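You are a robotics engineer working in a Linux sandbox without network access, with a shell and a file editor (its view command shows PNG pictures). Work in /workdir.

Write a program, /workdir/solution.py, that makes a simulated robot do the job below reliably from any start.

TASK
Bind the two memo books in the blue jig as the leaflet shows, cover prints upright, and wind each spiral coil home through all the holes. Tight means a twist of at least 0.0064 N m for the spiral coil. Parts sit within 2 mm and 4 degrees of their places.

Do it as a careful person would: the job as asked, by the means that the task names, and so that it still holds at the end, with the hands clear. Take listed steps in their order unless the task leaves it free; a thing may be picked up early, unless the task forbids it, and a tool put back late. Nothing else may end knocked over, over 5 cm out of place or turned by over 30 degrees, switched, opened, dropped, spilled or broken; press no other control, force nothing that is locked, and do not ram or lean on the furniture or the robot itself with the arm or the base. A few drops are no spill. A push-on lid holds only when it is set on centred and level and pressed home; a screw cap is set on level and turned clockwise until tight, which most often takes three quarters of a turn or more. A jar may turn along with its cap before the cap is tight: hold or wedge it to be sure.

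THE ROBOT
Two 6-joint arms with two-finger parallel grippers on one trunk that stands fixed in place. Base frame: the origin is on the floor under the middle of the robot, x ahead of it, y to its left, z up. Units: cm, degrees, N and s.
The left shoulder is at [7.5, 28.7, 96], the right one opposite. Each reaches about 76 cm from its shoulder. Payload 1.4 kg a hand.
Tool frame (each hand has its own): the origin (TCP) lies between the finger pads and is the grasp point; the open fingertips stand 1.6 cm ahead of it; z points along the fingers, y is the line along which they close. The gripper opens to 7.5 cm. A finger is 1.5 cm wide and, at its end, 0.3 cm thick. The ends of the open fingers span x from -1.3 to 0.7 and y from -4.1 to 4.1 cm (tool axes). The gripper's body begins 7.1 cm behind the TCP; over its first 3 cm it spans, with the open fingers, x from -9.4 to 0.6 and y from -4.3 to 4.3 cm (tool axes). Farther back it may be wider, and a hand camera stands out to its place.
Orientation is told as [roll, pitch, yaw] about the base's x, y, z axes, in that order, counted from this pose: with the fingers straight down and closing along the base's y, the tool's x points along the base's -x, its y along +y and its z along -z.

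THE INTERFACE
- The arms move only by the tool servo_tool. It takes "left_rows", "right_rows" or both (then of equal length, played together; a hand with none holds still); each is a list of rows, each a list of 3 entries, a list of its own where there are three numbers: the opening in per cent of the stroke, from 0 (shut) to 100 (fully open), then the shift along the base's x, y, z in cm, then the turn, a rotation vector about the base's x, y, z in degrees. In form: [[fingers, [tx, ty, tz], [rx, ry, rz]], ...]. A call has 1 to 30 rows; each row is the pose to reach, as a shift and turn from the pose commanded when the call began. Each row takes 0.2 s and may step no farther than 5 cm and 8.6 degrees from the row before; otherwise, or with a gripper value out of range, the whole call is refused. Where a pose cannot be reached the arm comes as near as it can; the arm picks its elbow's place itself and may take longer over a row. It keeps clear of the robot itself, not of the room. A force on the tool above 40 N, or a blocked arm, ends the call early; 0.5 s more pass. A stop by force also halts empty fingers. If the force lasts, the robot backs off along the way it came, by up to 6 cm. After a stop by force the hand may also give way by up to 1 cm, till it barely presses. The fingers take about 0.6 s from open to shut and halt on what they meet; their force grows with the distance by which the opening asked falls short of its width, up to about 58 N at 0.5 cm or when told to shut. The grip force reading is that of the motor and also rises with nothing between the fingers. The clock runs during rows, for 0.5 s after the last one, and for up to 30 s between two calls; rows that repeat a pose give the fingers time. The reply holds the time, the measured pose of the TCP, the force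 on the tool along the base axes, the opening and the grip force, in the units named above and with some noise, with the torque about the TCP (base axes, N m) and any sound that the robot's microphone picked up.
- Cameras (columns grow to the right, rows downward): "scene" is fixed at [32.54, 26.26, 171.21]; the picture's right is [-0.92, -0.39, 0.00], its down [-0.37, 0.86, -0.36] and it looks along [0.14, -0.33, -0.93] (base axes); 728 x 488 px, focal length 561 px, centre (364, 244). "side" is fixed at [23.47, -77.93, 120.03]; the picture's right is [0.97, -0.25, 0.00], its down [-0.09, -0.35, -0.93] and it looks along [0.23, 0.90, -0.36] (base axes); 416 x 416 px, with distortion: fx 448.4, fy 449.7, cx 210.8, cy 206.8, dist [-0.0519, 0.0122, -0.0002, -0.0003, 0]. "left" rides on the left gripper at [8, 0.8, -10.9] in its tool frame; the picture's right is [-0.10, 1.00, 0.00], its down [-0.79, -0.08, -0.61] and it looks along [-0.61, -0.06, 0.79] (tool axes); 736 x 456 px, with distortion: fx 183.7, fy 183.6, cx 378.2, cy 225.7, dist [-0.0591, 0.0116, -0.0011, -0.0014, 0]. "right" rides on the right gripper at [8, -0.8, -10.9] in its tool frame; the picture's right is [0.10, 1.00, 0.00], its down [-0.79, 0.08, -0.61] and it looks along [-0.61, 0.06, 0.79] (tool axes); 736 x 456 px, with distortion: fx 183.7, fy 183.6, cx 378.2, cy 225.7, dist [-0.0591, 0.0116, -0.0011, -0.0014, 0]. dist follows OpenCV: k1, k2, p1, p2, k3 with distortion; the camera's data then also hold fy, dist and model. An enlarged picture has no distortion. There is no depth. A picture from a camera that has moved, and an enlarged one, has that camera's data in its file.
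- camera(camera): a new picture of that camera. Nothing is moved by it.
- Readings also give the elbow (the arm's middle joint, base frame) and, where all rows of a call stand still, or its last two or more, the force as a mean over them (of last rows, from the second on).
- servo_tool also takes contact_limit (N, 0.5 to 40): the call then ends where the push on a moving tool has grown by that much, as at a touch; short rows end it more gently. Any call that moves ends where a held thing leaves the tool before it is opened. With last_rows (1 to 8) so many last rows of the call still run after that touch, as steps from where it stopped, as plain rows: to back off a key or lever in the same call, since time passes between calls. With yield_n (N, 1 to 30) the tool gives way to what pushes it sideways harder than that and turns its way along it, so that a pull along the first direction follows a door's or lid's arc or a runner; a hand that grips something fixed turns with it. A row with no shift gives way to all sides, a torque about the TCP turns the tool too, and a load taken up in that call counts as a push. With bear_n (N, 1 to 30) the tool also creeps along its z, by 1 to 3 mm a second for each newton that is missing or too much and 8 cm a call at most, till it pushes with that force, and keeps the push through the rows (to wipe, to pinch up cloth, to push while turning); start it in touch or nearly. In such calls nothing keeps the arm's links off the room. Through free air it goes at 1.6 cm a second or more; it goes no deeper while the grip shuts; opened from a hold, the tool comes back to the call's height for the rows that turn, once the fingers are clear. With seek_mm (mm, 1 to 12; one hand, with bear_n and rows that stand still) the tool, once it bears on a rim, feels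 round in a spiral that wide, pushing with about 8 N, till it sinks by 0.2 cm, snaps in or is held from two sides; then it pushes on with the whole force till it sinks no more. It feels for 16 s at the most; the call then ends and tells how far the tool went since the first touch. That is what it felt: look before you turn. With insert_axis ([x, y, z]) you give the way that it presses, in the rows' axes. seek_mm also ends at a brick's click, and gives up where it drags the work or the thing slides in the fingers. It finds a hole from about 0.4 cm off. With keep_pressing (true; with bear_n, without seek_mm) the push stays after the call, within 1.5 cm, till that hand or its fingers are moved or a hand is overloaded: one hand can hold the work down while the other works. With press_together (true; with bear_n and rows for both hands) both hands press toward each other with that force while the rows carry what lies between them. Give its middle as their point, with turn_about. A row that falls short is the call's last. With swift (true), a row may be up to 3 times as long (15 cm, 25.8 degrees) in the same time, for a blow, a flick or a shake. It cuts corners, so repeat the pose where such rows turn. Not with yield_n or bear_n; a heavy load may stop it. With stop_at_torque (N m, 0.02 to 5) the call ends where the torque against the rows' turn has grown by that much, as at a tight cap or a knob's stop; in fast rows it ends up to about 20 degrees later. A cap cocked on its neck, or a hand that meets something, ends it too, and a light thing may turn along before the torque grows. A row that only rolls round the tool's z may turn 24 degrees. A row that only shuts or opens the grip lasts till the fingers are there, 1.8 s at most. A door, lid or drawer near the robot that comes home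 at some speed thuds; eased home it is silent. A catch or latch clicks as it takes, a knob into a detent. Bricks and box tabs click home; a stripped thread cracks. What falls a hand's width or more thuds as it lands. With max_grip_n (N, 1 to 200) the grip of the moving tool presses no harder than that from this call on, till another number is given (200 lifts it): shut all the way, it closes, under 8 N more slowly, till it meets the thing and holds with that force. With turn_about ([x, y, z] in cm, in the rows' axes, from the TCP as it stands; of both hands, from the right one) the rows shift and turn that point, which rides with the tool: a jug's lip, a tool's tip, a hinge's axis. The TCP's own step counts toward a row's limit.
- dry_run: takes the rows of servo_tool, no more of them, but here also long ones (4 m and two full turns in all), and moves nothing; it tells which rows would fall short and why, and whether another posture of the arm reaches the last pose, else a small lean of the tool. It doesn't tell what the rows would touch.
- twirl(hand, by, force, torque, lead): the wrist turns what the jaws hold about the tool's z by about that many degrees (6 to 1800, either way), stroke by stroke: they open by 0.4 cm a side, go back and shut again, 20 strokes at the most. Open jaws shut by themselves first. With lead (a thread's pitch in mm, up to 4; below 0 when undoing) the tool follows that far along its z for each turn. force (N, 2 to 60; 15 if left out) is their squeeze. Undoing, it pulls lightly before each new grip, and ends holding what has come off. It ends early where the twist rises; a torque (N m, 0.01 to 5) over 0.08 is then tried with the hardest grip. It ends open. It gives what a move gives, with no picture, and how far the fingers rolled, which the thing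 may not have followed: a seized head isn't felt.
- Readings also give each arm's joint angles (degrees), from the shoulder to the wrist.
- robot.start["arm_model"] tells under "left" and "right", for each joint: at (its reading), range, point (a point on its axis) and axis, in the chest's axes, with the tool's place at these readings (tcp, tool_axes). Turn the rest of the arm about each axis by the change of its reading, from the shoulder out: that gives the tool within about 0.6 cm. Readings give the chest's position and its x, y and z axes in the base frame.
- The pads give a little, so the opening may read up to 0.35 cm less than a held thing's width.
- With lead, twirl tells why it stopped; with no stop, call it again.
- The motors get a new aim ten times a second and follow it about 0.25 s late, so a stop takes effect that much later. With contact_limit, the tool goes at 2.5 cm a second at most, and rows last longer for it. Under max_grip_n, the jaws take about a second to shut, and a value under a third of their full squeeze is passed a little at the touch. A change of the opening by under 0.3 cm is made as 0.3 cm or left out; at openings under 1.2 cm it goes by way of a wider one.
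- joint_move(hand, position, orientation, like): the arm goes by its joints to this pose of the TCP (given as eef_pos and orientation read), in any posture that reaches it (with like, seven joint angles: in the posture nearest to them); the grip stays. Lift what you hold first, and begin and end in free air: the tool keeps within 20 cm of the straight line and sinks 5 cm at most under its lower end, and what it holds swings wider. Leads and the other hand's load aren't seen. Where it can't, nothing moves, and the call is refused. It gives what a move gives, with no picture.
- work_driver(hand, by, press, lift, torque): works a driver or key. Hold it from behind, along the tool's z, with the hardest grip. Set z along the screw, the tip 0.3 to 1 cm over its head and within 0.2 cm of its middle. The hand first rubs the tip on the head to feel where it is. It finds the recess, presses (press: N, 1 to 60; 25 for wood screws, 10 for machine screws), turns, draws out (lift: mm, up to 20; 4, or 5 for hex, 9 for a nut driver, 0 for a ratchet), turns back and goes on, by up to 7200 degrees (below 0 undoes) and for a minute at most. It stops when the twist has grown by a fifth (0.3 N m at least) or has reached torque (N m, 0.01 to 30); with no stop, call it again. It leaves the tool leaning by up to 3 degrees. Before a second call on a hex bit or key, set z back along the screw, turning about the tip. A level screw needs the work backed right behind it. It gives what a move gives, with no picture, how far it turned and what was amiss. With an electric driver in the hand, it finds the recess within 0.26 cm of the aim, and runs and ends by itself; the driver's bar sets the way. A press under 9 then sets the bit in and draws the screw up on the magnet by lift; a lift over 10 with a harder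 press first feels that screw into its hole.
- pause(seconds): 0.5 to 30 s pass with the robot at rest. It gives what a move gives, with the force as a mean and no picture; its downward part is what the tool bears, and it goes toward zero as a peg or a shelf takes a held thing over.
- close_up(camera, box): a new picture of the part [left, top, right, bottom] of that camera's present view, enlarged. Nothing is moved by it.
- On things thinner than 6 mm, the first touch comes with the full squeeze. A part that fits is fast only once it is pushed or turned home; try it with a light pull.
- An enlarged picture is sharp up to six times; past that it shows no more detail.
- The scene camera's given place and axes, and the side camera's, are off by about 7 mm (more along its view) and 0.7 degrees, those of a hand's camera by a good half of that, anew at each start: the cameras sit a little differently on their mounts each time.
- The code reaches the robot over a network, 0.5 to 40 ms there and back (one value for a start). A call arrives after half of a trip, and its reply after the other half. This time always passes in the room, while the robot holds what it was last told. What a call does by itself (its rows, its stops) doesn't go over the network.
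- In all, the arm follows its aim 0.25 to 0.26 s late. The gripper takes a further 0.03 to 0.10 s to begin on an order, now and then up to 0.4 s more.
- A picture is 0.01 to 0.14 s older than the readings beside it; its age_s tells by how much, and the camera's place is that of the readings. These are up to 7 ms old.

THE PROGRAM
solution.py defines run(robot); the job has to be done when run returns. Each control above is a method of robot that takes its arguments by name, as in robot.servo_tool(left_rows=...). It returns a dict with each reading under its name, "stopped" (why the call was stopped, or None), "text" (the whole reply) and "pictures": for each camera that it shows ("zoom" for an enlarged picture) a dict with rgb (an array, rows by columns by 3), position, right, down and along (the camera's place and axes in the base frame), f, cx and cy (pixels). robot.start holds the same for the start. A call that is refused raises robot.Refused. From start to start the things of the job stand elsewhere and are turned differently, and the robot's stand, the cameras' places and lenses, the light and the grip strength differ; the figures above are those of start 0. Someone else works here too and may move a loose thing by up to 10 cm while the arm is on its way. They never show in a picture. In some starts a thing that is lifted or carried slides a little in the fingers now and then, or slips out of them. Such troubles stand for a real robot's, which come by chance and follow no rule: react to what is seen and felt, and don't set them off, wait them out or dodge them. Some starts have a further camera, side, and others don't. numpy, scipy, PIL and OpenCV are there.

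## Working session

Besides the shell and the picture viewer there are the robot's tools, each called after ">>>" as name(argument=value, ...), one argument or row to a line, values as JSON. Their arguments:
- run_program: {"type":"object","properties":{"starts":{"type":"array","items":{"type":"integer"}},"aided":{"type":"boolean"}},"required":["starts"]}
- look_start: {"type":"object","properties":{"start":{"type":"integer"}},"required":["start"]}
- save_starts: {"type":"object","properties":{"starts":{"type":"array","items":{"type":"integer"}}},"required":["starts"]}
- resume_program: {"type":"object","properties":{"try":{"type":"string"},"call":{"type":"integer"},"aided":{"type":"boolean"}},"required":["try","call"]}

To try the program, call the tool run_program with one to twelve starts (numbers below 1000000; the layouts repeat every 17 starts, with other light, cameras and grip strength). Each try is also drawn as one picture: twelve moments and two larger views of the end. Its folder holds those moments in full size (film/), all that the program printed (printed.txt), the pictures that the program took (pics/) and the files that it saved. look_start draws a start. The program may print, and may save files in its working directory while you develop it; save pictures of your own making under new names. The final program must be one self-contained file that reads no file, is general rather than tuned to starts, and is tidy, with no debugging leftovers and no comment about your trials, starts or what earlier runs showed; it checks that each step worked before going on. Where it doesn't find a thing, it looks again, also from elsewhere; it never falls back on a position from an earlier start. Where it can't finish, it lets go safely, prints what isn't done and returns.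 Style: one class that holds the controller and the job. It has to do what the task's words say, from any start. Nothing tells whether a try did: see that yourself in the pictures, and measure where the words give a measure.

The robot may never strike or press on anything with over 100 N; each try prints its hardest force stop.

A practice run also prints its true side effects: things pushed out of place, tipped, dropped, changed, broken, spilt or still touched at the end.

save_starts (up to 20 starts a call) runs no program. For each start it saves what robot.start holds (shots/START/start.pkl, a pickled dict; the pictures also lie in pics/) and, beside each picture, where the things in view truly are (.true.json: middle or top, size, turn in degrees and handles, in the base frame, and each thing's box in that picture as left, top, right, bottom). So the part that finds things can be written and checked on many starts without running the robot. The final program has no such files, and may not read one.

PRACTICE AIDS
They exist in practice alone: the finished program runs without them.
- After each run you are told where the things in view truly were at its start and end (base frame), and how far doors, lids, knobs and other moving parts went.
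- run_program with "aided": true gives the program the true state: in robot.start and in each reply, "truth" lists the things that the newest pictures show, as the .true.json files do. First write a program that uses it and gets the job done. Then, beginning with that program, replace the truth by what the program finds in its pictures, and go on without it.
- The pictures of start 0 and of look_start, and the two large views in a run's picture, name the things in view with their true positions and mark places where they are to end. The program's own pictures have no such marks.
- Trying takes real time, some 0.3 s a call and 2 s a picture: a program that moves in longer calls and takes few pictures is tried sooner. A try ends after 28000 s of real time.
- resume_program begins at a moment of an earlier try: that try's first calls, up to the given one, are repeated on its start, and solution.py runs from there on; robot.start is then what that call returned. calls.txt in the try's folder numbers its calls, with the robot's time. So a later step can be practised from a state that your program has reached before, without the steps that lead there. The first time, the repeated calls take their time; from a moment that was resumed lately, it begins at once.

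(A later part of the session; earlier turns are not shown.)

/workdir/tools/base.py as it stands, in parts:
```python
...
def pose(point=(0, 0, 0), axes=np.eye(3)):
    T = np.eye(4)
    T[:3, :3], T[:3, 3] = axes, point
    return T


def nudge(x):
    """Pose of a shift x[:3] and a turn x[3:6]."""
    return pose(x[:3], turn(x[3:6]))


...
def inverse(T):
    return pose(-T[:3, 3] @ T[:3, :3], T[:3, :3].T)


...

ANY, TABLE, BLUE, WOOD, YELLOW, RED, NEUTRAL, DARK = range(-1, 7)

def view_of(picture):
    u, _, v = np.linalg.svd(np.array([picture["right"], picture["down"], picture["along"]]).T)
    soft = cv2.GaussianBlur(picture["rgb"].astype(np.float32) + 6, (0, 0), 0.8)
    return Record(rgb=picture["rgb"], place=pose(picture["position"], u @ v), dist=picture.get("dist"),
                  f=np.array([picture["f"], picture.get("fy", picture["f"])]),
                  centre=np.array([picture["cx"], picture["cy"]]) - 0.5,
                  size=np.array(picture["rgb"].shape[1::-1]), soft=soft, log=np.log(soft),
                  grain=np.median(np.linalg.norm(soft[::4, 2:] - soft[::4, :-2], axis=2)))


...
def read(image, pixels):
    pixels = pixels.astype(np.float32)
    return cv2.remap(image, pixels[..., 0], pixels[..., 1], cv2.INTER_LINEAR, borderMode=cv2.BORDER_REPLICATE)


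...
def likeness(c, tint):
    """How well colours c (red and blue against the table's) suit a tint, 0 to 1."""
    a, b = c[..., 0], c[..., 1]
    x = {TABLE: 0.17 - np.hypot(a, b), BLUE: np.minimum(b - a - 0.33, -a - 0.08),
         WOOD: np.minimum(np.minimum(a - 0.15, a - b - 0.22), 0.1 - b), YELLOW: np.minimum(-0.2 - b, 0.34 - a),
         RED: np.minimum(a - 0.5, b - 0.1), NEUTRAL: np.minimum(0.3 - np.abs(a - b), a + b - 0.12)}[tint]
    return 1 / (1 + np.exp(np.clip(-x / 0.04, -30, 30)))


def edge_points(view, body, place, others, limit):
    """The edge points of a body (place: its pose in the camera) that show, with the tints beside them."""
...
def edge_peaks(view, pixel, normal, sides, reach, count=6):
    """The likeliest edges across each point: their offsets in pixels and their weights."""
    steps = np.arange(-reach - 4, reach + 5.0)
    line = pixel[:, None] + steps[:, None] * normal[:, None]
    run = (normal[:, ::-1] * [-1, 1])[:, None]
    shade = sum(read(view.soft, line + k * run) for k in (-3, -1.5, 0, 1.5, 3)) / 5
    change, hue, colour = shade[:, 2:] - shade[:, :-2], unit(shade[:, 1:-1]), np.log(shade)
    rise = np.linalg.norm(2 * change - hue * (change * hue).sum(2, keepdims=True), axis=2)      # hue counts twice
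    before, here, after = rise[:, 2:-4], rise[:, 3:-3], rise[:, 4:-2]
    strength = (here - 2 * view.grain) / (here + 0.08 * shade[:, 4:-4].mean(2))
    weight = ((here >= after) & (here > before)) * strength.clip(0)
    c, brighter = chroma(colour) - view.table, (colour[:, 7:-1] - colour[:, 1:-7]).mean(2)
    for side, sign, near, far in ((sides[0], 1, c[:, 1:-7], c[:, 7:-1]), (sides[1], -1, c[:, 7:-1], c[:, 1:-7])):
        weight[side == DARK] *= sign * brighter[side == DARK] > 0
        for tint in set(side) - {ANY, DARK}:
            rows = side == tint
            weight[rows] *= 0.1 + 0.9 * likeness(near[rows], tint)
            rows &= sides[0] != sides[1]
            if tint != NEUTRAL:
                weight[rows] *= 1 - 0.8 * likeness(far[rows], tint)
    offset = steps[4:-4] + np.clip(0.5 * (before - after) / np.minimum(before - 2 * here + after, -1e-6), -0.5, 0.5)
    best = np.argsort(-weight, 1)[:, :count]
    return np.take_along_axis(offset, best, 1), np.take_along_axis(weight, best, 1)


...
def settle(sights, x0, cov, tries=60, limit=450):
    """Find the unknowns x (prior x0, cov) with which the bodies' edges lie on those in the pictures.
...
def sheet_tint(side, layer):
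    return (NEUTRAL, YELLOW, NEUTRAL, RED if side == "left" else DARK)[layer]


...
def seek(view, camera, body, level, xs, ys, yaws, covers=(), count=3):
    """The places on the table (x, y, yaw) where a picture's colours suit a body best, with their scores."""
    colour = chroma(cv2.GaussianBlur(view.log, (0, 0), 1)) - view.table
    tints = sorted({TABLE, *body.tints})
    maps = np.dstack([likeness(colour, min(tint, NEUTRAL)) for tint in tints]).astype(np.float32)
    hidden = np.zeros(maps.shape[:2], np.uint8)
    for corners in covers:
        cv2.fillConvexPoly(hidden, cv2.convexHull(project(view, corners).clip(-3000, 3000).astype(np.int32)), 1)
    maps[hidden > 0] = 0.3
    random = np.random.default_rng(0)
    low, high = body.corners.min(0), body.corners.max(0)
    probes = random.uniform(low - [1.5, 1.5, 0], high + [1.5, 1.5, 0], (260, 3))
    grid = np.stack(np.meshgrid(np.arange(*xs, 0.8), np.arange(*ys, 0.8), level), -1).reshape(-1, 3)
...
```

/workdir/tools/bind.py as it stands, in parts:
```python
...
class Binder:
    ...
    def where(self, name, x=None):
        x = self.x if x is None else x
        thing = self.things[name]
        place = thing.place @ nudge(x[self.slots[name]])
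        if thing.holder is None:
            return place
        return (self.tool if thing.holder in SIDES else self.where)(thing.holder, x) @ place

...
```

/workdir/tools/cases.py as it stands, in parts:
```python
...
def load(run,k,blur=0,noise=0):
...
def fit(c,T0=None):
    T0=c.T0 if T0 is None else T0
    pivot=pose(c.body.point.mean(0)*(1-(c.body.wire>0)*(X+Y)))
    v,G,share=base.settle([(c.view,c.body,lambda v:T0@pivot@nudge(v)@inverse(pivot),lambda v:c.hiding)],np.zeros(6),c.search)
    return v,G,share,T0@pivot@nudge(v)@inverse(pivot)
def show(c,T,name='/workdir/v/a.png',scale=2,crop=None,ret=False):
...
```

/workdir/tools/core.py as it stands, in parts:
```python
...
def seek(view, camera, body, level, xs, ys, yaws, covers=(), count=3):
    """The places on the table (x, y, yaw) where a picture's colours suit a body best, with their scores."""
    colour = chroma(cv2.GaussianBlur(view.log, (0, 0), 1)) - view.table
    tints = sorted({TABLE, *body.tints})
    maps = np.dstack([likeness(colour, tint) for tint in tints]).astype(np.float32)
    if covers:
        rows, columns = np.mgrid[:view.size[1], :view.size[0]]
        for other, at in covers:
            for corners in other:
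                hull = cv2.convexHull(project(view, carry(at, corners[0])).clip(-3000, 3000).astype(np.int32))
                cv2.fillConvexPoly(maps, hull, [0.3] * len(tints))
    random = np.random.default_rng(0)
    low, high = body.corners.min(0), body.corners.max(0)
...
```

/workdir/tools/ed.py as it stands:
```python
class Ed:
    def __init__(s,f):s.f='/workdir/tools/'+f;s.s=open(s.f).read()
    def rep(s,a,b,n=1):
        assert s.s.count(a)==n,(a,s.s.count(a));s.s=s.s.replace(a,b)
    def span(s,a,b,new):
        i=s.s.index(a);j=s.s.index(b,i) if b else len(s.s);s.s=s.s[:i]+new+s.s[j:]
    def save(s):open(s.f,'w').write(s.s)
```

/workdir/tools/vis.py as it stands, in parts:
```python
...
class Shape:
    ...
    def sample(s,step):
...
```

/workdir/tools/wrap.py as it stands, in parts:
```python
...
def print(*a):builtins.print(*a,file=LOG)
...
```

View /workdir/v/a.png

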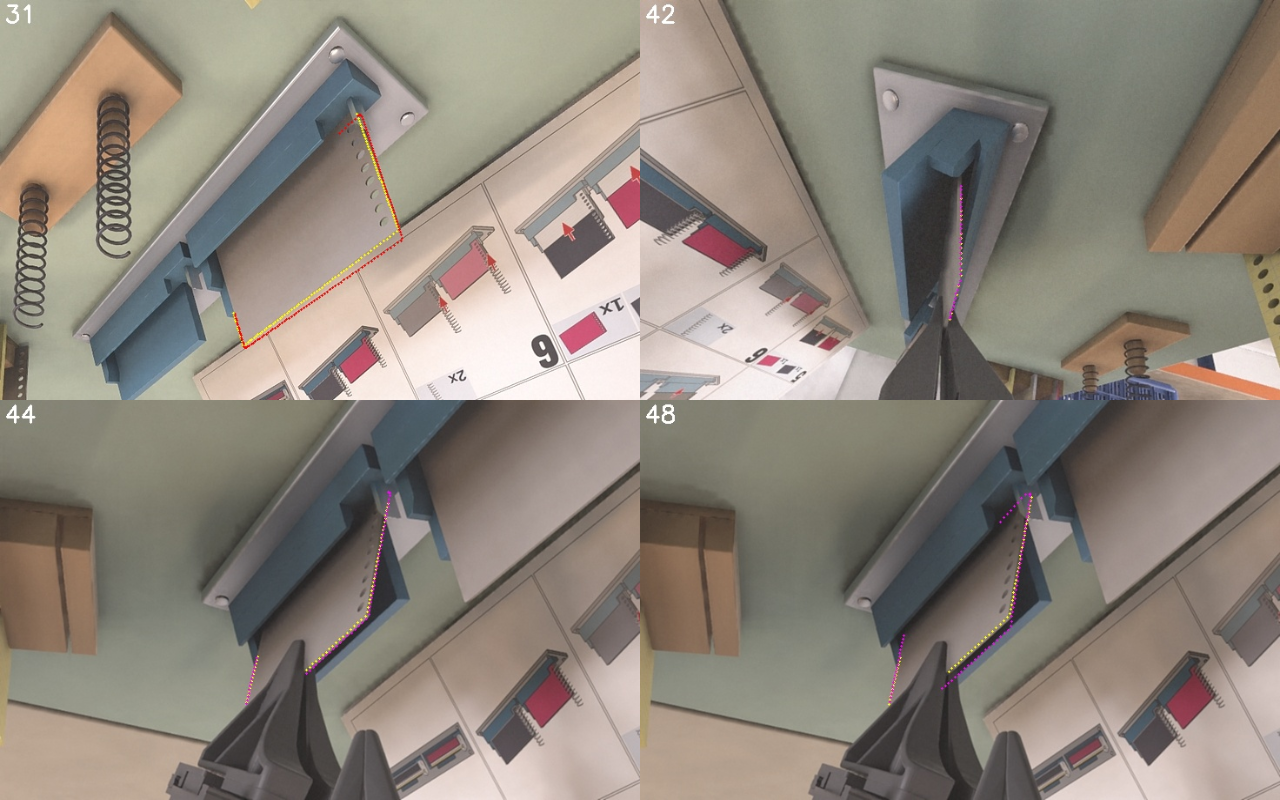

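```bash
cd /workdir/tools; cat cases.py; cat t_seat.py; ls ../runs/*/case*.pkl | wc -l; ls -d ../runs/*/ | while read d; do n=$(ls $d | grep -c '^case'); [ $n -gt 0 ] && echo -n "$(basename $d):$n "; done
```

```text
import pickle,glob,sys
sys.path.insert(0,'/workdir/tools')
import base
from base import *
np.set_printoptions(precision=2,suppress=True,linewidth=200)
def load(run,k,blur=0,noise=0):
    f=glob.glob(f'/workdir/runs/{run}*/case{k:03d}.pkl')
    if not f:return None
    v,body,T0,T,hiding,search,name=pickle.load(open(f[0],'rb'))
    rgb=cv2.imdecode(v['rgb'],1)
    if blur:rgb=np.clip(cv2.GaussianBlur(rgb.astype('f4'),(0,0),blur)+np.random.default_rng(k).normal(0,noise,rgb.shape),0,255).astype('u1')
    w=base.view_of(dict(rgb=rgb,right=X,down=Y,along=Z,position=[0,0,0],f=1,cx=0,cy=0))
    for n in('place','dist','f','centre','size','table','side'):setattr(w,n,v[n])
    return Record(view=w,body=body,T0=T0,T=T,hiding=hiding,search=search,name=name,k=k)
def fit(c,T0=None):
    T0=c.T0 if T0 is None else T0
    pivot=pose(c.body.point.mean(0)*(1-(c.body.wire>0)*(X+Y)))
    v,G,share=base.settle([(c.view,c.body,lambda v:T0@pivot@nudge(v)@inverse(pivot),lambda v:c.hiding)],np.zeros(6),c.search)
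    return v,G,share,T0@pivot@nudge(v)@inverse(pivot)
def show(c,T,name='/workdir/v/a.png',scale=2,crop=None,ret=False):
    point,pixel,normal,sides=base.edge_points(c.view,c.body,T,c.hiding,450)
    off,w=base.edge_peaks(c.view,pixel,normal,sides,6)
    im=cv2.resize(((c.view.rgb/255.)**.8*255).astype('u1'),None,fx=scale,fy=scale,interpolation=cv2.INTER_CUBIC)
    tot=(w*np.exp(-.5*(off/.9)**2)).sum(1)
    for p,n,o,ww,t in zip(pixel,normal,off,w,tot):
        q=lambda p:tuple(np.round((p+.5)*scale-.5).astype(int).tolist())
        cv2.circle(im,q(p),2,(0,255,0) if t>.15 else (255,0,0),-1)
        if t<=.15 and ww[0]>.15:cv2.line(im,q(p),q(p+o[0]*n),(255,255,0),1)
    if crop:im=im[crop[1]*scale:crop[3]*scale,crop[0]*scale:crop[2]*scale]
    if ret:return im
    cv2.imwrite(name,im[...,::-1])
from cases import *
import re,copy
def pairs():
    P=[]
    for run in sorted(glob.glob('/workdir/runs/05[06-9]_*')+glob.glob('/workdir/runs/06*')):
        last={};L=open(run+'/log.txt').read().split('\n');r=run.split('/')[-1]
        for i,l in enumerate(L):
            m=re.match(r'\s+error (\w+) (\d) \[',l)
            if m:
                k=[int(x.group(1)) for x in (re.match(r'\s+fit(\d+) . \w+ sheet',t) for t in L[max(0,i-3):i]) if x]
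                if k:
                    if r=='056_start19':
                        if len([p for p in P if p[0]==r])<4:P.append((r,k[-1],m.group(1),int(m.group(2))))
                    else:last[m.group(1),int(m.group(2))]=k[-1]
        P+=[(r,k,*key) for key,k in last.items()]
    return P
def subset(b,keep):
    b=copy.copy(b)
    for n in('point','along','one','other','tint'):setattr(b,n,getattr(b,n)[keep])
    return b
def evaluate(a):
    (r,k,side,layer),name=a
    j,s=load(r,k-1),load(r,k)
    if j is None or j.name!='jig':return np.full(5,np.nan)
    j.body=VAR[name]
    v,G,sh,T=fit(j)
    seat=station(side=='left')@pose((-sum(THICK[:layer])-THICK[layer]/2,6.4,0))@pose((-0.04,-0.03,0.04),turn(Y*.6))
    s.hiding=[(b,T if len(b.planes)>9 else at,m) for b,at,m in s.hiding]
    v,G,sh2,Ts=fit(s,T@seat);e=carry(inverse(T@seat)@Ts,[(0,-6.35,0),(0,6.35,0)])
    return e[:,1].mean(),*e[:,2],v[0],sh
VAR={'now':jig()}
print(len(VAR['now'].point))
if __name__=='__main__':
    from multiprocessing import Pool
    P=pairs();print(len(P))
    with Pool(2) as p:
        for name in sys.argv[1:] or VAR:
            R=np.array(p.map(evaluate,[(x,name) for x in P]));ok=~np.isnan(R[:,0])
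            print(name,'median',np.nanmedian(R,0),'mad',1.48*np.nanmedian(np.abs(R-np.nanmedian(R,0)),0),'sd',np.nanstd(R,0))
            for x,r in zip(P,R):
                if abs(r[0])>.16 or max(abs(r[1:3]))>.2:print('     ',x,r)
5402
043_start3:16 045_start3:5 046_start3:302 048_start3:4 049_start3:14 050_start1:158 050_start5:281 050_start7:55 050_start8:15 051_start3:8 052_start5:8 054_start5:2 056_start17:246 056_start19:128 056_start21:225 056_start25:233 056_start29:17 056_start30:250 057_start21:8 061_start18:160 061_start20:304 061_start23:236 061_start38:170 061_start46:240 064_start38:2 065_start38:1 066_start38:25 067_start38:3 068_start38:28 069_start24:138 069_start26:238 069_start35:254 069_start37:214 069_start53:132 069_start55:54 070_start24:2 071_start41:112 071_start44:251 071_start45:251 071_start70:93 071_start71:257 071_start72:262 
```

```bash
cd /workdir/tools; export OMP_NUM_THREADS=1 OPENBLAS_NUM_THREADS=1; python3 - <<'E'
from cases import *
np.set_printoptions(precision=0,linewidth=220)
for run,k,idx in(('071_start41',31,None),('071_start70',44,None)):
    c=load(run,k);point,pixel,normal,sides=edge_points(c.view,c.body,c.T0,c.hiding,450)
    top=np.flatnonzero(point[:,2]>7.5);print(run,'grain',c.view.grain,'table',c.view.table*100,'median',np.median(c.view.soft,(0,1)))
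    for i in top[[len(top)//4,3*len(top)//4]]:
        st=np.arange(-10,19,1.);sh=read(c.view.soft,(pixel[i]+st[:,None]*normal[i])[None])[0];print(sides[0][i],sides[1][i]);print(sh.T)
E
```

```text
071_start41 grain 2.276796 table [ -0. -16.] median [160. 151. 131.]
5 -1
[[169. 170. 171. 171. 171. 172. 173. 173. 172. 175. 185. 192. 194. 190. 176. 162. 164. 167. 171. 173. 176. 179. 182. 188. 192. 198. 202. 208. 210.]
 [150. 151. 151. 152. 152. 153. 153. 153. 152. 152. 161. 166. 167. 164. 151. 137. 139. 143. 146. 148. 151. 153. 156. 161. 165. 170. 174. 179. 181.]
 [143. 144. 145. 145. 145. 145. 146. 145. 141. 138. 144. 149. 150. 147. 134. 120. 122. 125. 127. 128. 131. 133. 136. 141. 144. 148. 152. 157. 159.]]
5 -1
[[169. 169. 169. 169. 169. 170. 171. 170. 168. 169. 179. 186. 189. 191. 193. 194. 195. 184. 168. 177. 197. 200. 202. 200. 199. 196. 194. 192. 189.]
 [153. 153. 153. 153. 154. 154. 154. 153. 148. 147. 155. 161. 163. 164. 166. 167. 168. 158. 144. 152. 171. 173. 174. 173. 172. 169. 168. 166. 164.]
 [148. 148. 148. 148. 149. 149. 149. 146. 139. 134. 139. 143. 144. 145. 147. 148. 150. 140. 126. 133. 151. 153. 154. 153. 153. 150. 149. 146. 144.]]
071_start70 grain 1.4840348 table [ -1. -13.] median [113. 106.  93.]
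5 1
[[132. 134. 135. 137. 139. 140. 140. 141. 138. 129. 117. 109.  98.  73.  48.  36.  34.  34.  34.  35.  45.  64.  79.  84.  86.  87.  87.  87.  90.]
 [120. 121. 122. 124. 125. 127. 127. 128. 125. 116. 105.  97.  88.  65.  43.  34.  33.  34.  34.  37.  50.  71.  88.  94.  96.  96.  96.  96.  98.]
 [115. 117. 118. 120. 121. 122. 123. 123. 121. 112. 100.  93.  84.  63.  43.  34.  33.  34.  36.  40.  56.  80.  98. 105. 107. 108. 108. 107. 106.]]
5 1
[[137. 138. 139. 140. 140. 140. 141. 141. 141. 137. 132. 129. 119.  90.  55.  36.  33.  33.  32.  35.  46.  63.  77.  82.  84.  85.  85.  85.  87.]
 [123. 124. 125. 126. 126. 126. 127. 127. 127. 122. 117. 114. 106.  80.  49.  33.  31.  31.  32.  36.  50.  71.  87.  92.  94.  95.  96.  96.  97.]
 [119. 120. 121. 121. 121. 122. 123. 123. 122. 117. 111. 108. 100.  75.  46.  32.  30.  31.  33.  40.  56.  80.  98. 104. 106. 107. 108. 109. 108.]]
```

```bash
cd /workdir/tools; export OMP_NUM_THREADS=1 OPENBLAS_NUM_THREADS=1; cp base.py base_v2.py; python3 - <<'E'
from ed import Ed
e=Ed('base.py')
e.rep("""    for side, sign, near, far in ((sides[0], 1, c[:, 1:-7], c[:, 7:-1]), (sides[1], -1, c[:, 7:-1], c[:, 1:-7])):
        weight[side == DARK] *= sign * brighter[side == DARK] > 0
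        for tint in set(side) - {ANY, DARK}:
            rows = side == tint
            weight[rows] *= 0.1 + 0.9 * likeness(near[rows], tint)
            rows &= sides[0] != sides[1]
            if tint != NEUTRAL:
                weight[rows] *= 1 - 0.8 * likeness(far[rows], tint)
""","""    shadow = 0.7 * np.clip((0.5 - shade.mean(2) / view.level) / 0.12, 0, 1)         # too dark to show a colour
    for side, sign, near, far in ((sides[0], 1, np.s_[1:-7], np.s_[7:-1]), (sides[1], -1, np.s_[7:-1], np.s_[1:-7])):
        weight[side == DARK] *= sign * brighter[side == DARK] > 0
        for tint in set(side) - {ANY, DARK}:
            rows = side == tint
            weight[rows] *= 0.1 + 0.9 * np.maximum(likeness(c[rows, near], tint), shadow[rows, near] * (tint != NEUTRAL))
            rows &= sides[0] != sides[1]
            if tint != NEUTRAL:
                weight[rows] *= 1 - 0.8 * likeness(c[rows, far], tint)
""")
e.rep("soft=soft, log=np.log(soft),\n","soft=soft, log=np.log(soft), level=np.median(soft[::4, ::4]),\n")
e.save()
E
cat > t_cmp.py <<'E'
# compare current base with an older copy on saved cases
import importlib,sys,random
from cases import *
old=importlib.import_module(sys.argv[1])
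def fit2(m,c):
    T0=c.T0;pivot=pose(c.body.point.mean(0)*(1-(c.body.wire>0)*(X+Y)))
    v,G,share=m.settle([(c.view,c.body,lambda v:T0@pivot@nudge(v)@inverse(pivot),lambda v:c.hiding)],np.zeros(6),c.search)
    return v,G,share
def ev(f):
    c=load(f.split('/')[-2],int(f[-7:-4]))
    if c.body.wire:return None
    a,b=fit2(old,c),fit2(base,c);d=a[0]-b[0]
    return f.split('/')[-2],c.k,c.name,a[2],b[2],np.sqrt(d@(a[1]+b[1])@d/2),a[0],b[0]
if __name__=='__main__':
    from multiprocessing import Pool
    F=sorted(f for p in sys.argv[3:] for f in glob.glob(f'/workdir/runs/{p}*/case*.pkl'));random.seed(0);F=sorted(random.sample(F,min(len(F),int(sys.argv[2]))))
    with Pool(2) as p:R=[r for r in p.map(ev,F,8) if r]
    for n in sorted({r[2] for r in R}):
        S=np.array([r[3:6] for r in R if r[2]==n]);print(n,len(S),'share',S[:,:2].mean(0),'p5',np.percentile(S[:,:2],5,axis=0),'moved',np.percentile(S[:,2],[50,90,100]))
    for r in R:
        if r[5]>8:print(r[:3],np.array(r[3:6]),r[6],r[7])
E
time python3 t_cmp.py base_v2 900 071 069
```

```text
jig 398 share [0.66 0.73] p5 [0.43 0.55] moved [0.12 0.36 0.77]
left load 71 share [0.88 0.93] p5 [0.44 0.6 ] moved [ 0.    0.09 15.69]
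left rack 34 share [0.68 0.69] p5 [0.58 0.59] moved [0.04 0.15 0.27]
left sheet 97 share [0.9  0.91] p5 [0.76 0.71] moved [0.02 0.38 4.17]
other 16 share [0.8 0.8] p5 [0.64 0.64] moved [0. 0. 0.]
peg board 23 share [0.89 0.89] p5 [0.83 0.81] moved [0.05 1.09 9.16]
right load 63 share [0.72 0.84] p5 [0.23 0.5 ] moved [0.02 0.3  7.82]
right rack 23 share [0.77 0.78] p5 [0.64 0.65] moved [0.01 0.06 0.22]
right sheet 59 share [0.76 0.77] p5 [0.62 0.63] moved [0.   0.07 1.29]
('071_start41', 28, 'left load') [ 0.97  0.88 15.69] [ 0.01 -0.14  0.28  0.84  0.19  0.17] [ 0.04 -0.09  0.78  1.8  -0.44  0.26]
('071_start71', 144, 'peg board') [0.95 0.83 9.16] [ 0.32  0.26  0.38 -0.12  0.83  0.36] [ 0.27  0.27  0.35 -0.23 -0.24  0.26]
real	0m45.900s
user	1m27.062s
sys	0m0.411s
```

```bash
cd /workdir/tools; python3 - <<'E'
from cases import *
c=load('071_start41',28);a=show(c,fit(c)[3],scale=1,ret=True);b=show(c,c.T,scale=1,ret=True)
cv2.imwrite('/workdir/v/a.png',np.hstack([a[:,100:640],b[:,100:640]])[...,::-1])
E
```

```text
(no output)
```

View /workdir/v/a.png

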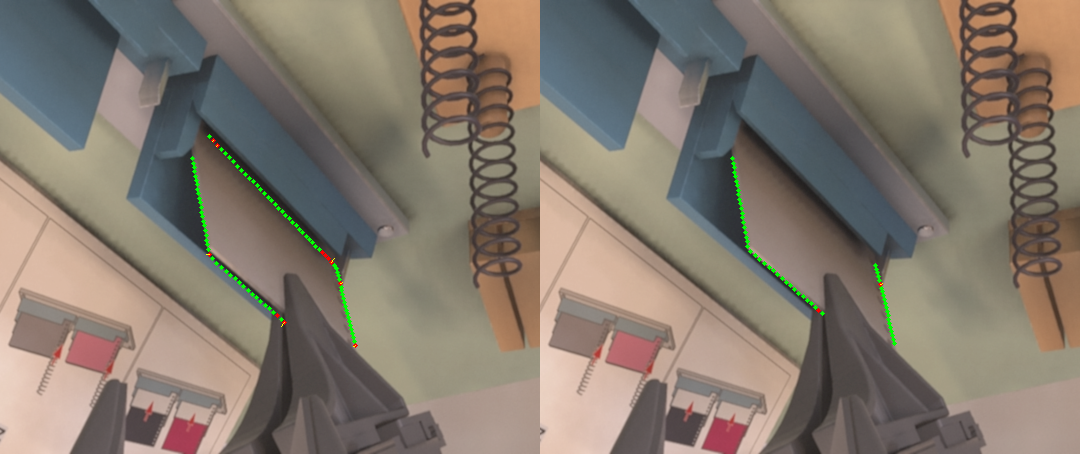

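```bash
cd /workdir/tools; export OMP_NUM_THREADS=1 OPENBLAS_NUM_THREADS=1; python3 - <<'E'
from ed import Ed
e=Ed('base.py')
e.rep("ANY, TABLE, BLUE, WOOD, YELLOW, RED, NEUTRAL, DARK = range(-1, 7)","ANY, TABLE, BLUE, WOOD, YELLOW, RED, NEUTRAL, DARK, PALE = range(-1, 8)")
e.rep("a + b - 0.12)}[tint]","a + b - 0.12)}[min(tint, NEUTRAL)]")
e.rep("likeness(colour, min(tint, NEUTRAL))","likeness(colour, tint)")
e.rep("shadow = 0.7 * np.clip((0.5 - shade.mean(2) / view.level) / 0.12, 0, 1)         # too dark to show a colour","shadow = np.clip((0.5 - shade.mean(2) / view.level) / 0.12, 0, 1)         # too dark to show a colour")
e.rep("""            weight[rows] *= 0.1 + 0.9 * np.maximum(likeness(c[rows, near], tint), shadow[rows, near] * (tint != NEUTRAL))
            rows &= sides[0] != sides[1]
            if tint != NEUTRAL:
""","""            suits = likeness(c[rows, near], tint) * (1 - shadow[rows, near] * (tint == PALE))
            weight[rows] *= 0.1 + 0.9 * np.maximum(suits, 0.7 * shadow[rows, near] * (tint == BLUE))
            rows &= sides[0] != sides[1]
            if tint < NEUTRAL:
""")
e.rep('return (NEUTRAL, YELLOW, NEUTRAL, RED if','return (PALE, YELLOW, PALE, RED if')
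e.save()
e=Ed('t_cmp.py')
e.rep("    a,b=fit2(old,c),fit2(base,c);d","    a=fit2(old,c) if PALE not in c.body.tints else None\n    if a is None:return None\n    for o in[c.body]+[h[0] for h in c.hiding]:\n        if len(o.planes) in(1,2,3,4,5) and not o.wire and c.name!='other' and np.ptp(o.corners[:,2])<9 and np.ptp(o.corners[:,1])>9 and np.ptp(o.corners[:,2])>7:\n            o.tints=[PALE if t==NEUTRAL else t for t in o.tints];o.tint=np.where(o.tint==NEUTRAL,PALE,o.tint)\n    b=fit2(base,c);d")
e.save()
E
time python3 t_cmp.py base_v2 1800 071 069 061
```

```text
jig 817 share [0.66 0.71] p5 [0.42 0.5 ] moved [0.15 0.45 2.15]
left load 135 share [0.89 0.92] p5 [0.45 0.52] moved [0.   0.16 5.39]
left rack 58 share [0.68 0.68] p5 [0.57 0.57] moved [0.01 0.13 0.3 ]
left sheet 180 share [0.89 0.89] p5 [0.64 0.64] moved [ 0.01  0.92 38.53]
other 30 share [0.75 0.75] p5 [0.59 0.59] moved [0. 0. 0.]
peg board 34 share [0.89 0.89] p5 [0.76 0.76] moved [0. 0. 0.]
right load 143 share [0.8  0.84] p5 [0.25 0.49] moved [ 0.02  0.35 24.72]
right rack 65 share [0.77 0.77] p5 [0.62 0.62] moved [0.   0.15 0.37]
right sheet 122 share [0.78 0.79] p5 [0.62 0.62] moved [0.   0.06 1.29]
('061_start23', 40, 'right load') [ 0.81  0.78 24.72] [-0.06 -0.16 -0.14 -0.18  0.15 -0.31] [-0.18  0.01  0.59  0.26  0.42 -0.13]
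('069_start24', 41, 'left sheet') [ 0.99  0.82 35.61] [-0.06  0.83  0.01  0.23 -0.29 -0.36] [-0.11  0.86  0.53  0.18 -0.3  -0.19]
('069_start24', 45, 'left sheet') [ 0.99  0.7  37.16] [-0.06  0.83  0.02  0.37 -0.26 -0.41] [-0.09  0.84  0.56  0.19 -0.43 -0.29]
('069_start24', 49, 'left sheet') [ 0.99  0.68 37.58] [-0.05  0.81  0.02  0.4  -0.15 -0.43] [-0.08  0.83  0.57  0.15 -0.39 -0.31]
('069_start24', 61, 'left sheet') [ 0.99  0.74 37.75] [-0.04  0.82  0.    0.43 -0.11 -0.43] [-0.08  0.83  0.56  0.14 -0.43 -0.32]
('069_start24', 66, 'left sheet') [ 0.99  0.78 37.07] [-0.04  0.84  0.01  0.44 -0.11 -0.42] [-0.1   0.87  0.56  0.17 -0.28 -0.23]
('069_start24', 78, 'left sheet') [ 0.99  0.66 38.53] [-0.04  0.82  0.01  0.39 -0.08 -0.43] [-0.08  0.84  0.57  0.15 -0.36 -0.31]
('071_start44', 36, 'right load') [0.94 0.94 9.93] [ 0.01  0.21  0.23 -0.24  0.21  0.15] [0.06 0.02 0.19 0.31 0.44 0.66]
real	1m43.983s
user	3m13.660s
sys	0m7.311s
```

```bash
cd /workdir/tools; export OMP_NUM_THREADS=1 OPENBLAS_NUM_THREADS=1; python3 - <<'E'
from ed import Ed
e=Ed('base.py')
e.rep("""            suits = likeness(c[rows, near], tint) * (1 - shadow[rows, near] * (tint == PALE))
            weight[rows] *= 0.1 + 0.9 * np.maximum(suits, 0.7 * shadow[rows, near] * (tint == BLUE))
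""","""            weight[rows] *= 0.1 + 0.9 * np.maximum(likeness(c[rows, near], tint), shadow[rows, near] * (tint == BLUE))
""")
e.rep("shadow = np.clip(","shadow = 0.7 * np.clip(")
e.rep("""        weight[side == DARK] *= sign * brighter[side == DARK] > 0
""","""        weight[side == DARK] *= sign * brighter[side == DARK] > 0
        rows = (side == PALE) & ((sides[0] == BLUE) | (sides[1] == BLUE))
        weight[rows] *= sign * brighter[rows] < 0.3
""")
e.save()
E
time python3 t_cmp.py base_v2 1800 071 069 061;python3 t_cmp.py base_v2 1800 071_start41 071_start70 | grep -e load
```

```text
jig 817 share [0.66 0.7 ] p5 [0.42 0.5 ] moved [0.17 0.58 2.69]
left load 135 share [0.89 0.93] p5 [0.45 0.55] moved [0.   0.08 0.29]
left rack 58 share [0.68 0.68] p5 [0.57 0.57] moved [0.   0.   0.02]
left sheet 180 share [0.89 0.9 ] p5 [0.64 0.68] moved [ 0.01  0.54 38.73]
other 30 share [0.75 0.75] p5 [0.59 0.59] moved [0. 0. 0.]
peg board 34 share [0.89 0.89] p5 [0.76 0.76] moved [0. 0. 0.]
right load 143 share [0.8  0.86] p5 [0.25 0.49] moved [ 0.01  0.29 24.73]
right rack 65 share [0.77 0.77] p5 [0.62 0.62] moved [0.   0.   0.05]
right sheet 122 share [0.78 0.79] p5 [0.62 0.62] moved [0.   0.06 1.29]
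('061_start23', 40, 'right load') [ 0.81  0.8  24.73] [-0.06 -0.16 -0.14 -0.18  0.15 -0.31] [-0.18  0.02  0.59  0.31  0.43 -0.13]
('069_start24', 41, 'left sheet') [ 0.99  0.82 34.93] [-0.06  0.83  0.01  0.23 -0.29 -0.36] [-0.13  0.87  0.53  0.25 -0.14 -0.12]
('069_start24', 49, 'left sheet') [ 0.99  0.68 38.73] [-0.05  0.81  0.02  0.4  -0.15 -0.43] [-0.06  0.81  0.57  0.22 -0.42 -0.38]
('069_start53', 130, 'left sheet') [ 0.99  0.96 11.54] [-0.    0.84 -0.09  0.72  0.38 -0.48] [-0.12  0.9   0.17 -0.58 -1.13 -0.07]
left load 10 share [0.77 0.92] p5 [0.43 0.79] moved [0.09 0.4  0.83]
right load 28 share [0.52 0.83] p5 [0.21 0.62] moved [0.23 0.34 0.51]
real	1m28.555s
user	2m54.563s
sys	0m0.786s
```

```bash
cd /workdir/tools; python3 - <<'E'
from cases import *
M=[]
for r,k in(('069_start24',41),('061_start23',40)):
    c=load(r,k)
    c.body.tints=[PALE];c.body.tint[:]=PALE
    M.append(np.hstack([show(c,T,scale=1,ret=True)[:,100:640] for T in(fit(c)[3],c.T)]))
cv2.imwrite('/workdir/v/a.png',np.vstack(M)[...,::-1])
E
```

```text
(no output)
```

View /workdir/v/a.png

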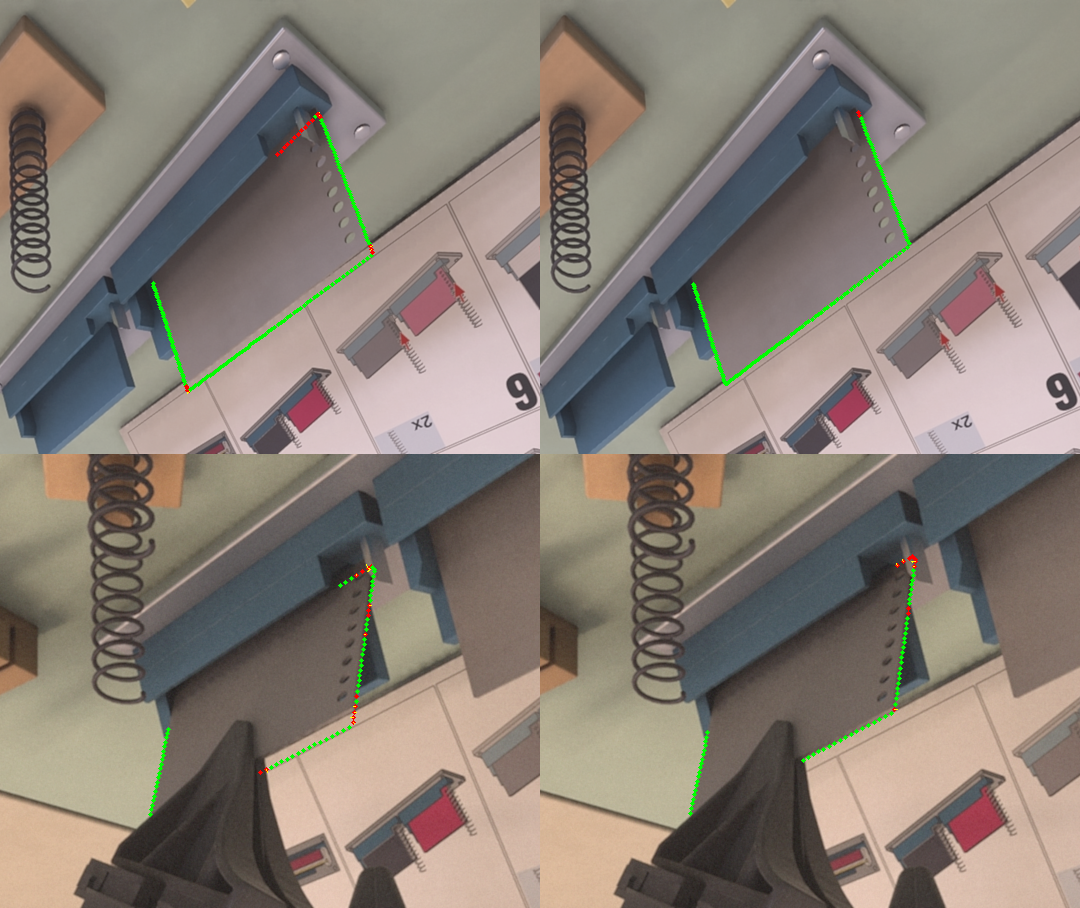

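```bash
cd /workdir/tools; export OMP_NUM_THREADS=1 OPENBLAS_NUM_THREADS=1; python3 - <<'E'
from ed import Ed
e=Ed('base.py')
e.rep("""for k in (-3, -1.5, 0, 1.5, 3)) / 5
""","""for k in (-3, -1.5, 0, 1.5, 3)) / 5
    pale = (sides[0] == PALE) | (sides[1] == PALE)
    shade[pale] = cv2.morphologyEx(shade, cv2.MORPH_CLOSE, np.ones((1, 7), np.uint8))[pale]     # printed lines are no edges
""")
e.rep("""        rows = (side == PALE) & ((sides[0] == BLUE) | (sides[1] == BLUE))
""","""        rows = (side == PALE) & ((sides[0] == BLUE) | (sides[1] == BLUE))
""")
e.save()
E
time python3 t_cmp.py base_v2 1800 071 069 061;python3 t_cmp.py base_v2 1800 071_start41 071_start70 | grep -e load -e sheet | cut -c1-150 | head -12
```

```text
jig 817 share [0.66 0.7 ] p5 [0.42 0.48] moved [0.23 0.84 3.07]
left load 135 share [0.89 0.89] p5 [0.45 0.37] moved [ 0.27  0.91 13.12]
left rack 58 share [0.68 0.67] p5 [0.57 0.52] moved [0.25 0.57 0.84]
left sheet 180 share [0.89 0.91] p5 [0.64 0.81] moved [ 0.02 33.07 76.62]
other 30 share [0.75 0.75] p5 [0.59 0.59] moved [0. 0. 0.]
peg board 34 share [0.89 0.89] p5 [0.76 0.76] moved [0. 0. 0.]
right load 143 share [0.8  0.82] p5 [0.25 0.43] moved [ 0.51  2.19 20.85]
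right rack 65 share [0.77 0.76] p5 [0.62 0.61] moved [0.23 0.51 2.27]
right sheet 122 share [0.78 0.78] p5 [0.62 0.62] moved [0.   0.23 8.02]
('061_start38', 109, 'right sheet') [0.97 0.85 8.02] [-0.22 -0.12  0.03  0.16 -1.01  0.7 ] [-0.04  0.04 -0.06  0.06 -0.43  0.08]
('069_start35', 80, 'left load') [ 0.74  0.29 13.12] [-0.01  0.2  -0.18  0.01 -0.15 -0.11] [-0.06 -0.08  0.09 -0.03 -0.1  -0.08]
('069_start37', 26, 'left load') [0.92 0.87 9.84] [ 0.04  0.03  0.32  0.3  -0.09 -0.14] [ 0.02  0.02  0.06  0.4   0.01 -0.12]
('069_start53', 39, 'left sheet') [ 0.96  0.97 14.67] [-0.11  0.86  0.17 -0.58 -1.01 -0.07] [-0.08  0.85 -0.08 -0.02 -0.49 -0.28]
('069_start53', 51, 'left sheet') [ 0.7   0.97 75.27] [-0.04  0.9   0.92  0.11 -0.12 -0.32] [-0.07  0.93 -0.11 -0.04 -0.38 -0.28]
('069_start53', 55, 'left sheet') [ 0.65  0.98 75.95] [-0.04  0.96  0.96  0.18 -0.15 -0.34] [-0.07  0.99 -0.08  0.04 -0.41 -0.3 ]
('069_start53', 64, 'left sheet') [ 0.63  0.97 75.91] [-0.02  0.93  0.94  0.12 -0.27 -0.4 ] [-0.07  0.97 -0.09  0.   -0.44 -0.29]
('069_start53', 68, 'left sheet') [ 0.66  0.97 74.01] [-0.06  0.93  0.94  0.14 -0.16 -0.29] [-0.09  0.96 -0.07 -0.1  -0.6  -0.26]
('069_start53', 72, 'left sheet') [ 0.66  0.98 75.77] [-0.06  0.84  0.96  0.11 -0.09 -0.29] [-0.07  0.85 -0.09 -0.02 -0.42 -0.29]
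('069_start53', 76, 'left sheet') [ 0.78  0.97 75.62] [-0.01  0.81  0.93  0.12 -0.25 -0.38] [-0.07  0.85 -0.1  -0.   -0.38 -0.29]
('069_start53', 80, 'left sheet') [ 0.64  0.97 73.53] [-0.07  0.97  0.94  0.17 -0.15 -0.21] [-0.09  0.99 -0.08 -0.14 -0.68 -0.23]
('069_start53', 85, 'left sheet') [ 0.65  0.97 73.88] [-0.08  0.96  0.95  0.19 -0.14 -0.25] [-0.07  0.97 -0.09  0.06 -0.33 -0.33]
('069_start53', 89, 'left sheet') [ 0.64  0.97 74.24] [-0.03  1.    0.92  0.17 -0.04 -0.33] [-0.08  1.04 -0.09  0.03 -0.5  -0.28]
('069_start53', 97, 'left sheet') [ 0.69  0.97 73.9 ] [-0.05  1.02  0.94  0.11 -0.06 -0.3 ] [-0.09  1.05 -0.07 -0.08 -0.61 -0.26]
('069_start53', 126, 'left sheet') [ 0.67  0.98 76.62] [-0.06  0.84  0.97  0.19 -0.14 -0.26] [-0.07  0.86 -0.09 -0.06 -0.44 -0.28]
('069_start55', 45, 'right load') [ 0.06  0.07 20.85] [ 0.01 -0.39  1.52  0.21  0.04 -0.21] [0.05 0.5  1.5  2.48 0.41 1.1 ]
('069_start55', 52, 'right load') [ 0.24  0.1  13.22] [ 0.04  5.    1.27 -1.44  0.57 -0.6 ] [-0.01  4.75  1.17 -2.21 -0.48 -0.3 ]
('071_start41', 31, 'left sheet') [ 0.8   0.84 33.04] [ 0.02  0.12  0.41  1.43  0.21 -0.09] [-0.09  0.21  0.04 -0.47 -0.64 -0.27]
('071_start41', 47, 'left sheet') [ 0.82  0.85 33.01] [ 0.02  0.12  0.38  1.57  0.24 -0.1 ] [-0.1   0.21  0.03 -0.56 -0.74 -0.25]
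('071_start41', 56, 'left sheet') [ 0.8   0.86 37.01] [-0.04  0.15  0.52  0.96 -0.37 -0.03] [-0.13  0.22  0.07 -0.77 -1.07 -0.21]
('071_start41', 64, 'left sheet') [ 0.82  0.85 36.25] [-0.03  0.14  0.48  1.08 -0.27 -0.07] [-0.11  0.21  0.04 -0.66 -0.87 -0.23]
('071_start41', 77, 'left sheet') [ 0.83  0.85 36.92] [-0.04  0.14  0.51  0.94 -0.33 -0.07] [-0.13  0.22  0.07 -0.78 -1.16 -0.2 ]
('071_start41', 85, 'left sheet') [ 0.81  0.86 35.5 ] [-0.04  0.15  0.48  0.92 -0.45 -0.06] [-0.11  0.22  0.04 -0.67 -0.86 -0.24]
('071_start41', 94, 'left sheet') [ 0.81  0.83 37.68] [-0.01  0.13  0.5   1.19 -0.05 -0.03] [-0.13  0.22  0.08 -0.83 -1.12 -0.19]
('071_start41', 102, 'left sheet') [ 0.81  0.85 33.4 ] [ 0.01  0.11  0.4   1.44  0.12 -0.12] [-0.1   0.2   0.03 -0.62 -0.77 -0.24]
('071_start41', 110, 'left sheet') [ 0.8   0.85 35.91] [-0.02  0.12  0.46  1.15 -0.16 -0.07] [-0.11  0.2   0.04 -0.64 -0.9  -0.22]
('071_start44', 28, 'left load') [0.89 0.86 8.09] [-0.01  0.01  0.18  0.32 -0.09  0.07] [ 0.01  0.01 -0.2  -1.47  0.26  0.18]
left load 10 share [0.77 0.85] p5 [0.43 0.58] moved [0.85 1.65 2.17]
left sheet 21 share [0.82 0.84] p5 [0.8  0.82] moved [36.25 37.69 38.78]
right load 28 share [0.52 0.75] p5 [0.21 0.52] moved [0.47 3.55 3.77]
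('071_start41', 31, 'left sheet') [ 0.8   0.84 33.04] [ 0.02  0.12  0.41  1.43  0.21 -0.09] [-0.09  0.21  0.04 -0.47 -0.64 -0.27]
('071_start41', 35, 'left sheet') [ 0.85  0.83 32.91] [ 0.04  0.1   0.37  1.76  0.49 -0.13] [-0.1   0.21  0.04 -0.62 -0.74 -0.24]
('071_start41', 39, 'left sheet') [ 0.81  0.85 34.22] [-0.    0.13  0.44  1.31 -0.05 -0.07] [-0.11  0.22  0.05 -0.66 -0.88 -0.24]
('071_start41', 43, 'left sheet') [ 0.81  0.85 36.48] [-0.03  0.13  0.49  1.16 -0.21 -0.07] [-0.11  0.21  0.05 -0.66 -0.9  -0.24]
('071_start41', 47, 'left sheet') [ 0.82  0.85 33.01] [ 0.02  0.12  0.38  1.57  0.24 -0.1 ] [-0.1   0.21  0.03 -0.56 -0.74 -0.25]
('071_start41', 52, 'left sheet') [ 0.8   0.83 36.54] [-0.04  0.14  0.49  1.12 -0.34 -0.04] [-0.11  0.21  0.04 -0.63 -0.85 -0.24]
('071_start41', 56, 'left sheet') [ 0.8   0.86 37.01] [-0.04  0.15  0.52  0.96 -0.37 -0.03] [-0.13  0.22  0.07 -0.77 -1.07 -0.21]
('071_start41', 60, 'left sheet') [ 0.8   0.82 35.59] [-0.03  0.14  0.48  1.08 -0.3  -0.04] [-0.12  0.22  0.05 -0.7  -0.96 -0.22]
('071_start41', 64, 'left sheet') [ 0.82  0.85 36.25] [-0.03  0.14  0.48  1.08 -0.27 -0.07] [-0.11  0.21  0.04 -0.66 -0.87 -0.23]
real	1m24.814s
user	2m42.577s
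sys	0m5.372s
```

```bash
cd /workdir/tools; export OMP_NUM_THREADS=1 OPENBLAS_NUM_THREADS=1; python3 - <<'E'
from ed import Ed
e=Ed('base.py')
e.span("    pale = (sides[0] == PALE)","    change, hue, colour","""    filled = np.minimum(cv2.morphologyEx(shade, cv2.MORPH_CLOSE, np.ones((1, 7), np.uint8)), 1.25 * shade)
    rows = (np.maximum(*sides) == PALE) & (np.minimum(*sides) == ANY)
    shade[rows] = filled[rows]                                                       # printed lines are no edges
""")
e.rep("rows = (side == PALE) & ((sides[0] == BLUE) | (sides[1] == BLUE))","rows = (side == PALE) & (np.minimum(*sides) == BLUE)")
e.save()
E
python3 t_cmp.py base_v2 1800 071 069 061 | grep -v -e start53 -e start41 -e start55;python3 t_cmp.py base_v2 1800 071_start41 071_start70 | grep -e load -e sheet | cut -c1-150 | head -5
```

```text
jig 817 share [0.66 0.7 ] p5 [0.42 0.5 ] moved [0.17 0.58 2.69]
left load 135 share [0.89 0.92] p5 [0.45 0.55] moved [0.05 0.52 9.81]
left rack 58 share [0.68 0.68] p5 [0.57 0.53] moved [0.21 0.52 0.8 ]
left sheet 180 share [0.89 0.92] p5 [0.64 0.81] moved [ 0.02 33.28 76.62]
other 30 share [0.75 0.75] p5 [0.59 0.59] moved [0. 0. 0.]
peg board 34 share [0.89 0.89] p5 [0.76 0.76] moved [0. 0. 0.]
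right load 143 share [0.8  0.86] p5 [0.25 0.49] moved [0.05 0.69 8.36]
right rack 65 share [0.77 0.76] p5 [0.62 0.62] moved [0.18 0.44 0.69]
right sheet 122 share [0.78 0.78] p5 [0.62 0.62] moved [0.   0.14 9.3 ]
('061_start38', 109, 'right sheet') [0.97 0.87 8.39] [-0.22 -0.12  0.03  0.16 -1.01  0.7 ] [-0.03  0.05 -0.07  0.1  -0.2   0.15]
('069_start26', 99, 'right sheet') [0.9  0.87 9.3 ] [-0.23 -0.06 -0.05  0.35 -1.43  0.61] [-0.04  0.12 -0.13  0.1  -0.7  -0.13]
('069_start37', 26, 'left load') [0.92 0.87 9.81] [ 0.04  0.03  0.32  0.3  -0.09 -0.14] [ 0.02  0.02  0.07  0.49  0.   -0.11]
('071_start44', 36, 'right load') [0.94 0.93 8.36] [ 0.01  0.21  0.23 -0.24  0.21  0.15] [0.02 0.09 0.22 0.38 0.33 0.65]
left load 10 share [0.77 0.91] p5 [0.43 0.8 ] moved [0.27 1.03 2.11]
left sheet 21 share [0.82 0.88] p5 [0.8  0.86] moved [36.16 37.22 37.9 ]
right load 28 share [0.52 0.82] p5 [0.21 0.62] moved [0.35 0.69 0.92]
('071_start41', 31, 'left sheet') [ 0.8   0.87 32.7 ] [ 0.02  0.12  0.41  1.43  0.21 -0.09] [-0.1   0.21  0.05 -0.38 -0.74 -0.23]
('071_start41', 35, 'left sheet') [ 0.85  0.86 33.22] [ 0.04  0.1   0.37  1.76  0.49 -0.13] [-0.1   0.21  0.05 -0.61 -0.74 -0.24]
```

```bash
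cd /workdir/runs; for r in 72 71 44 45; do echo == $r; grep -e '   wind' -e '== caught' -e 'twist width' -e '   rake' -e '   touch' -e 'plan coil' -e 'plan wind' -e TROUBLE 071_start$r/log.txt | awk '/rake/{n++;last=$0;next} /caught/{print "  rakes",n; n=0} {print}' | sed 's/ |.*//; s/  */ /g' | cut -c1-100 | awk '/wind [0-9]/{printf "%s/%s/%s ", $4,$(NF-2),$(NF-4);next}{print}'; done
```

```text
== 72
 plan coil 0.45 ['left', 50, 3.2] 0 0
 rakes 14
== caught left call 372 t=637.5
left/left/wind 0.35/-103.0/7.32] 1.75/22.0/5.87] 3.10/155.0/4.51] 4.37/-24.0/3.27] 5.79/95.0/1.82] 7.06/-87.0/0.55]  twist width 1.67
0.00/-103.0/0.55]  twist width 1.67
0.00/-103.0/0.53] 7.11/-102.0/0.55]  plan coil 1.99 ['left', 60, 4.4] 0 0
 rakes 6
== caught left call 475 t=894.6
right/right/wind 0.32/-100.0/] 1.35/-162.0/6.35] 2.55/50.0/5.11] 3.57/-100.0/3.88] 4.84/125.0/2.74] 6.11/-30.0/] 7.02/-81.0/0.55]  twist width 1.71
0.00/-100.0/0.55]  twist width 1.75
0.00/-100.0/] 7.02/-99.0/0.55] == 71
 plan coil 0.26 ['left', 40, 3.2] -15 0
 rakes 5
== caught left call 333 t=549.3
left/left/wind 0.32/-105.0/] 1.24/-118.0/] 2.34/133.0/5.36] 3.32/74.0/4.32] 4.33/-1.0/3.37] 5.35/-134.0/2.13] 6.56/113.0/1.09] 7.08/-92.0/0.55]  twist width 1.69
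0.00/-105.0/0.55]  twist width 1.67
0.00/-105.0/0.53] 7.11/-105.0/0.55]  plan coil 1.07 ['left', 40, 3.2] -45 0
 rakes 7
== caught left call 438 t=833.1
right/right/wind 0.33/-75.0/] 1.41/-166.0/6.28] 2.77/-12.0/4.92] 4.33/49.0/3.37] 5.45/165.0/1.91] 7.11/-59.0/0.55]  twist width 1.71
0.00/-75.0/0.68]  twist width 1.69
0.00/-75.0/0.55] 7.15/-75.0/0.55] == 44
 plan coil 0.09 ['left', 40, 3.2] 0 0
 rakes 5
== caught left call 332 t=550.8
left/left/wind 0.35/-61.0/] 1.71/82.0/5.96] 3.36/103.0/4.32] 4.59/-153.0/2.86] 6.09/10.0/] 7.08/-47.0/0.55]  twist width 1.7
0.00/-62.0/0.55]  twist width 1.7
0.00/-62.0/0.53] 7.13/-62.0/0.55]  plan coil 0.51 ['left', 40, 3.2] 0 0
 rakes 5
== caught left call 426 t=794.4
right/right/wind 0.35/-76.0/] 1.75/50.0/5.87] 3.29/111.0/4.41] 4.95/134.0/2.74] 6.53/169.0/1.09] 7.11/-65.0/0.55]  twist width 1.7
0.00/-77.0/0.53]  twist width 1.67
0.00/-77.0/0.53] 7.13/-76.0/0.55] == 45
 plan coil 0.23 ['left', 40, 3.2] -15 0
 rakes 9
== caught left call 335 t=545.2
left/left/wind 0.33/-109.0/] 1.69/29.0/5.96] 3.19/100.0/4.41] 4.73/162.0/2.86] 6.22/-104.0/] 7.08/-103.0/0.55]  twist width 1.7
0.00/-110.0/0.55]  twist width 1.68
0.00/-111.0/0.55] 7.09/-110.0/0.55]  plan coil 1.06 ['left', 40, 3.2] -45 0
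 rakes 5
== caught left call 431 t=790.6
right/right/wind 0.35/-79.0/] 1.69/76.0/5.96] 3.08/-174.0/4.51] 4.46/-26.0/3.18] 5.84/103.0/1.82] 7.08/-69.0/0.55]  twist width 1.7
0.00/-81.0/0.55]  twist width 1.68
0.00/-80.0/] 7.11/-80.0/0.55] 
```

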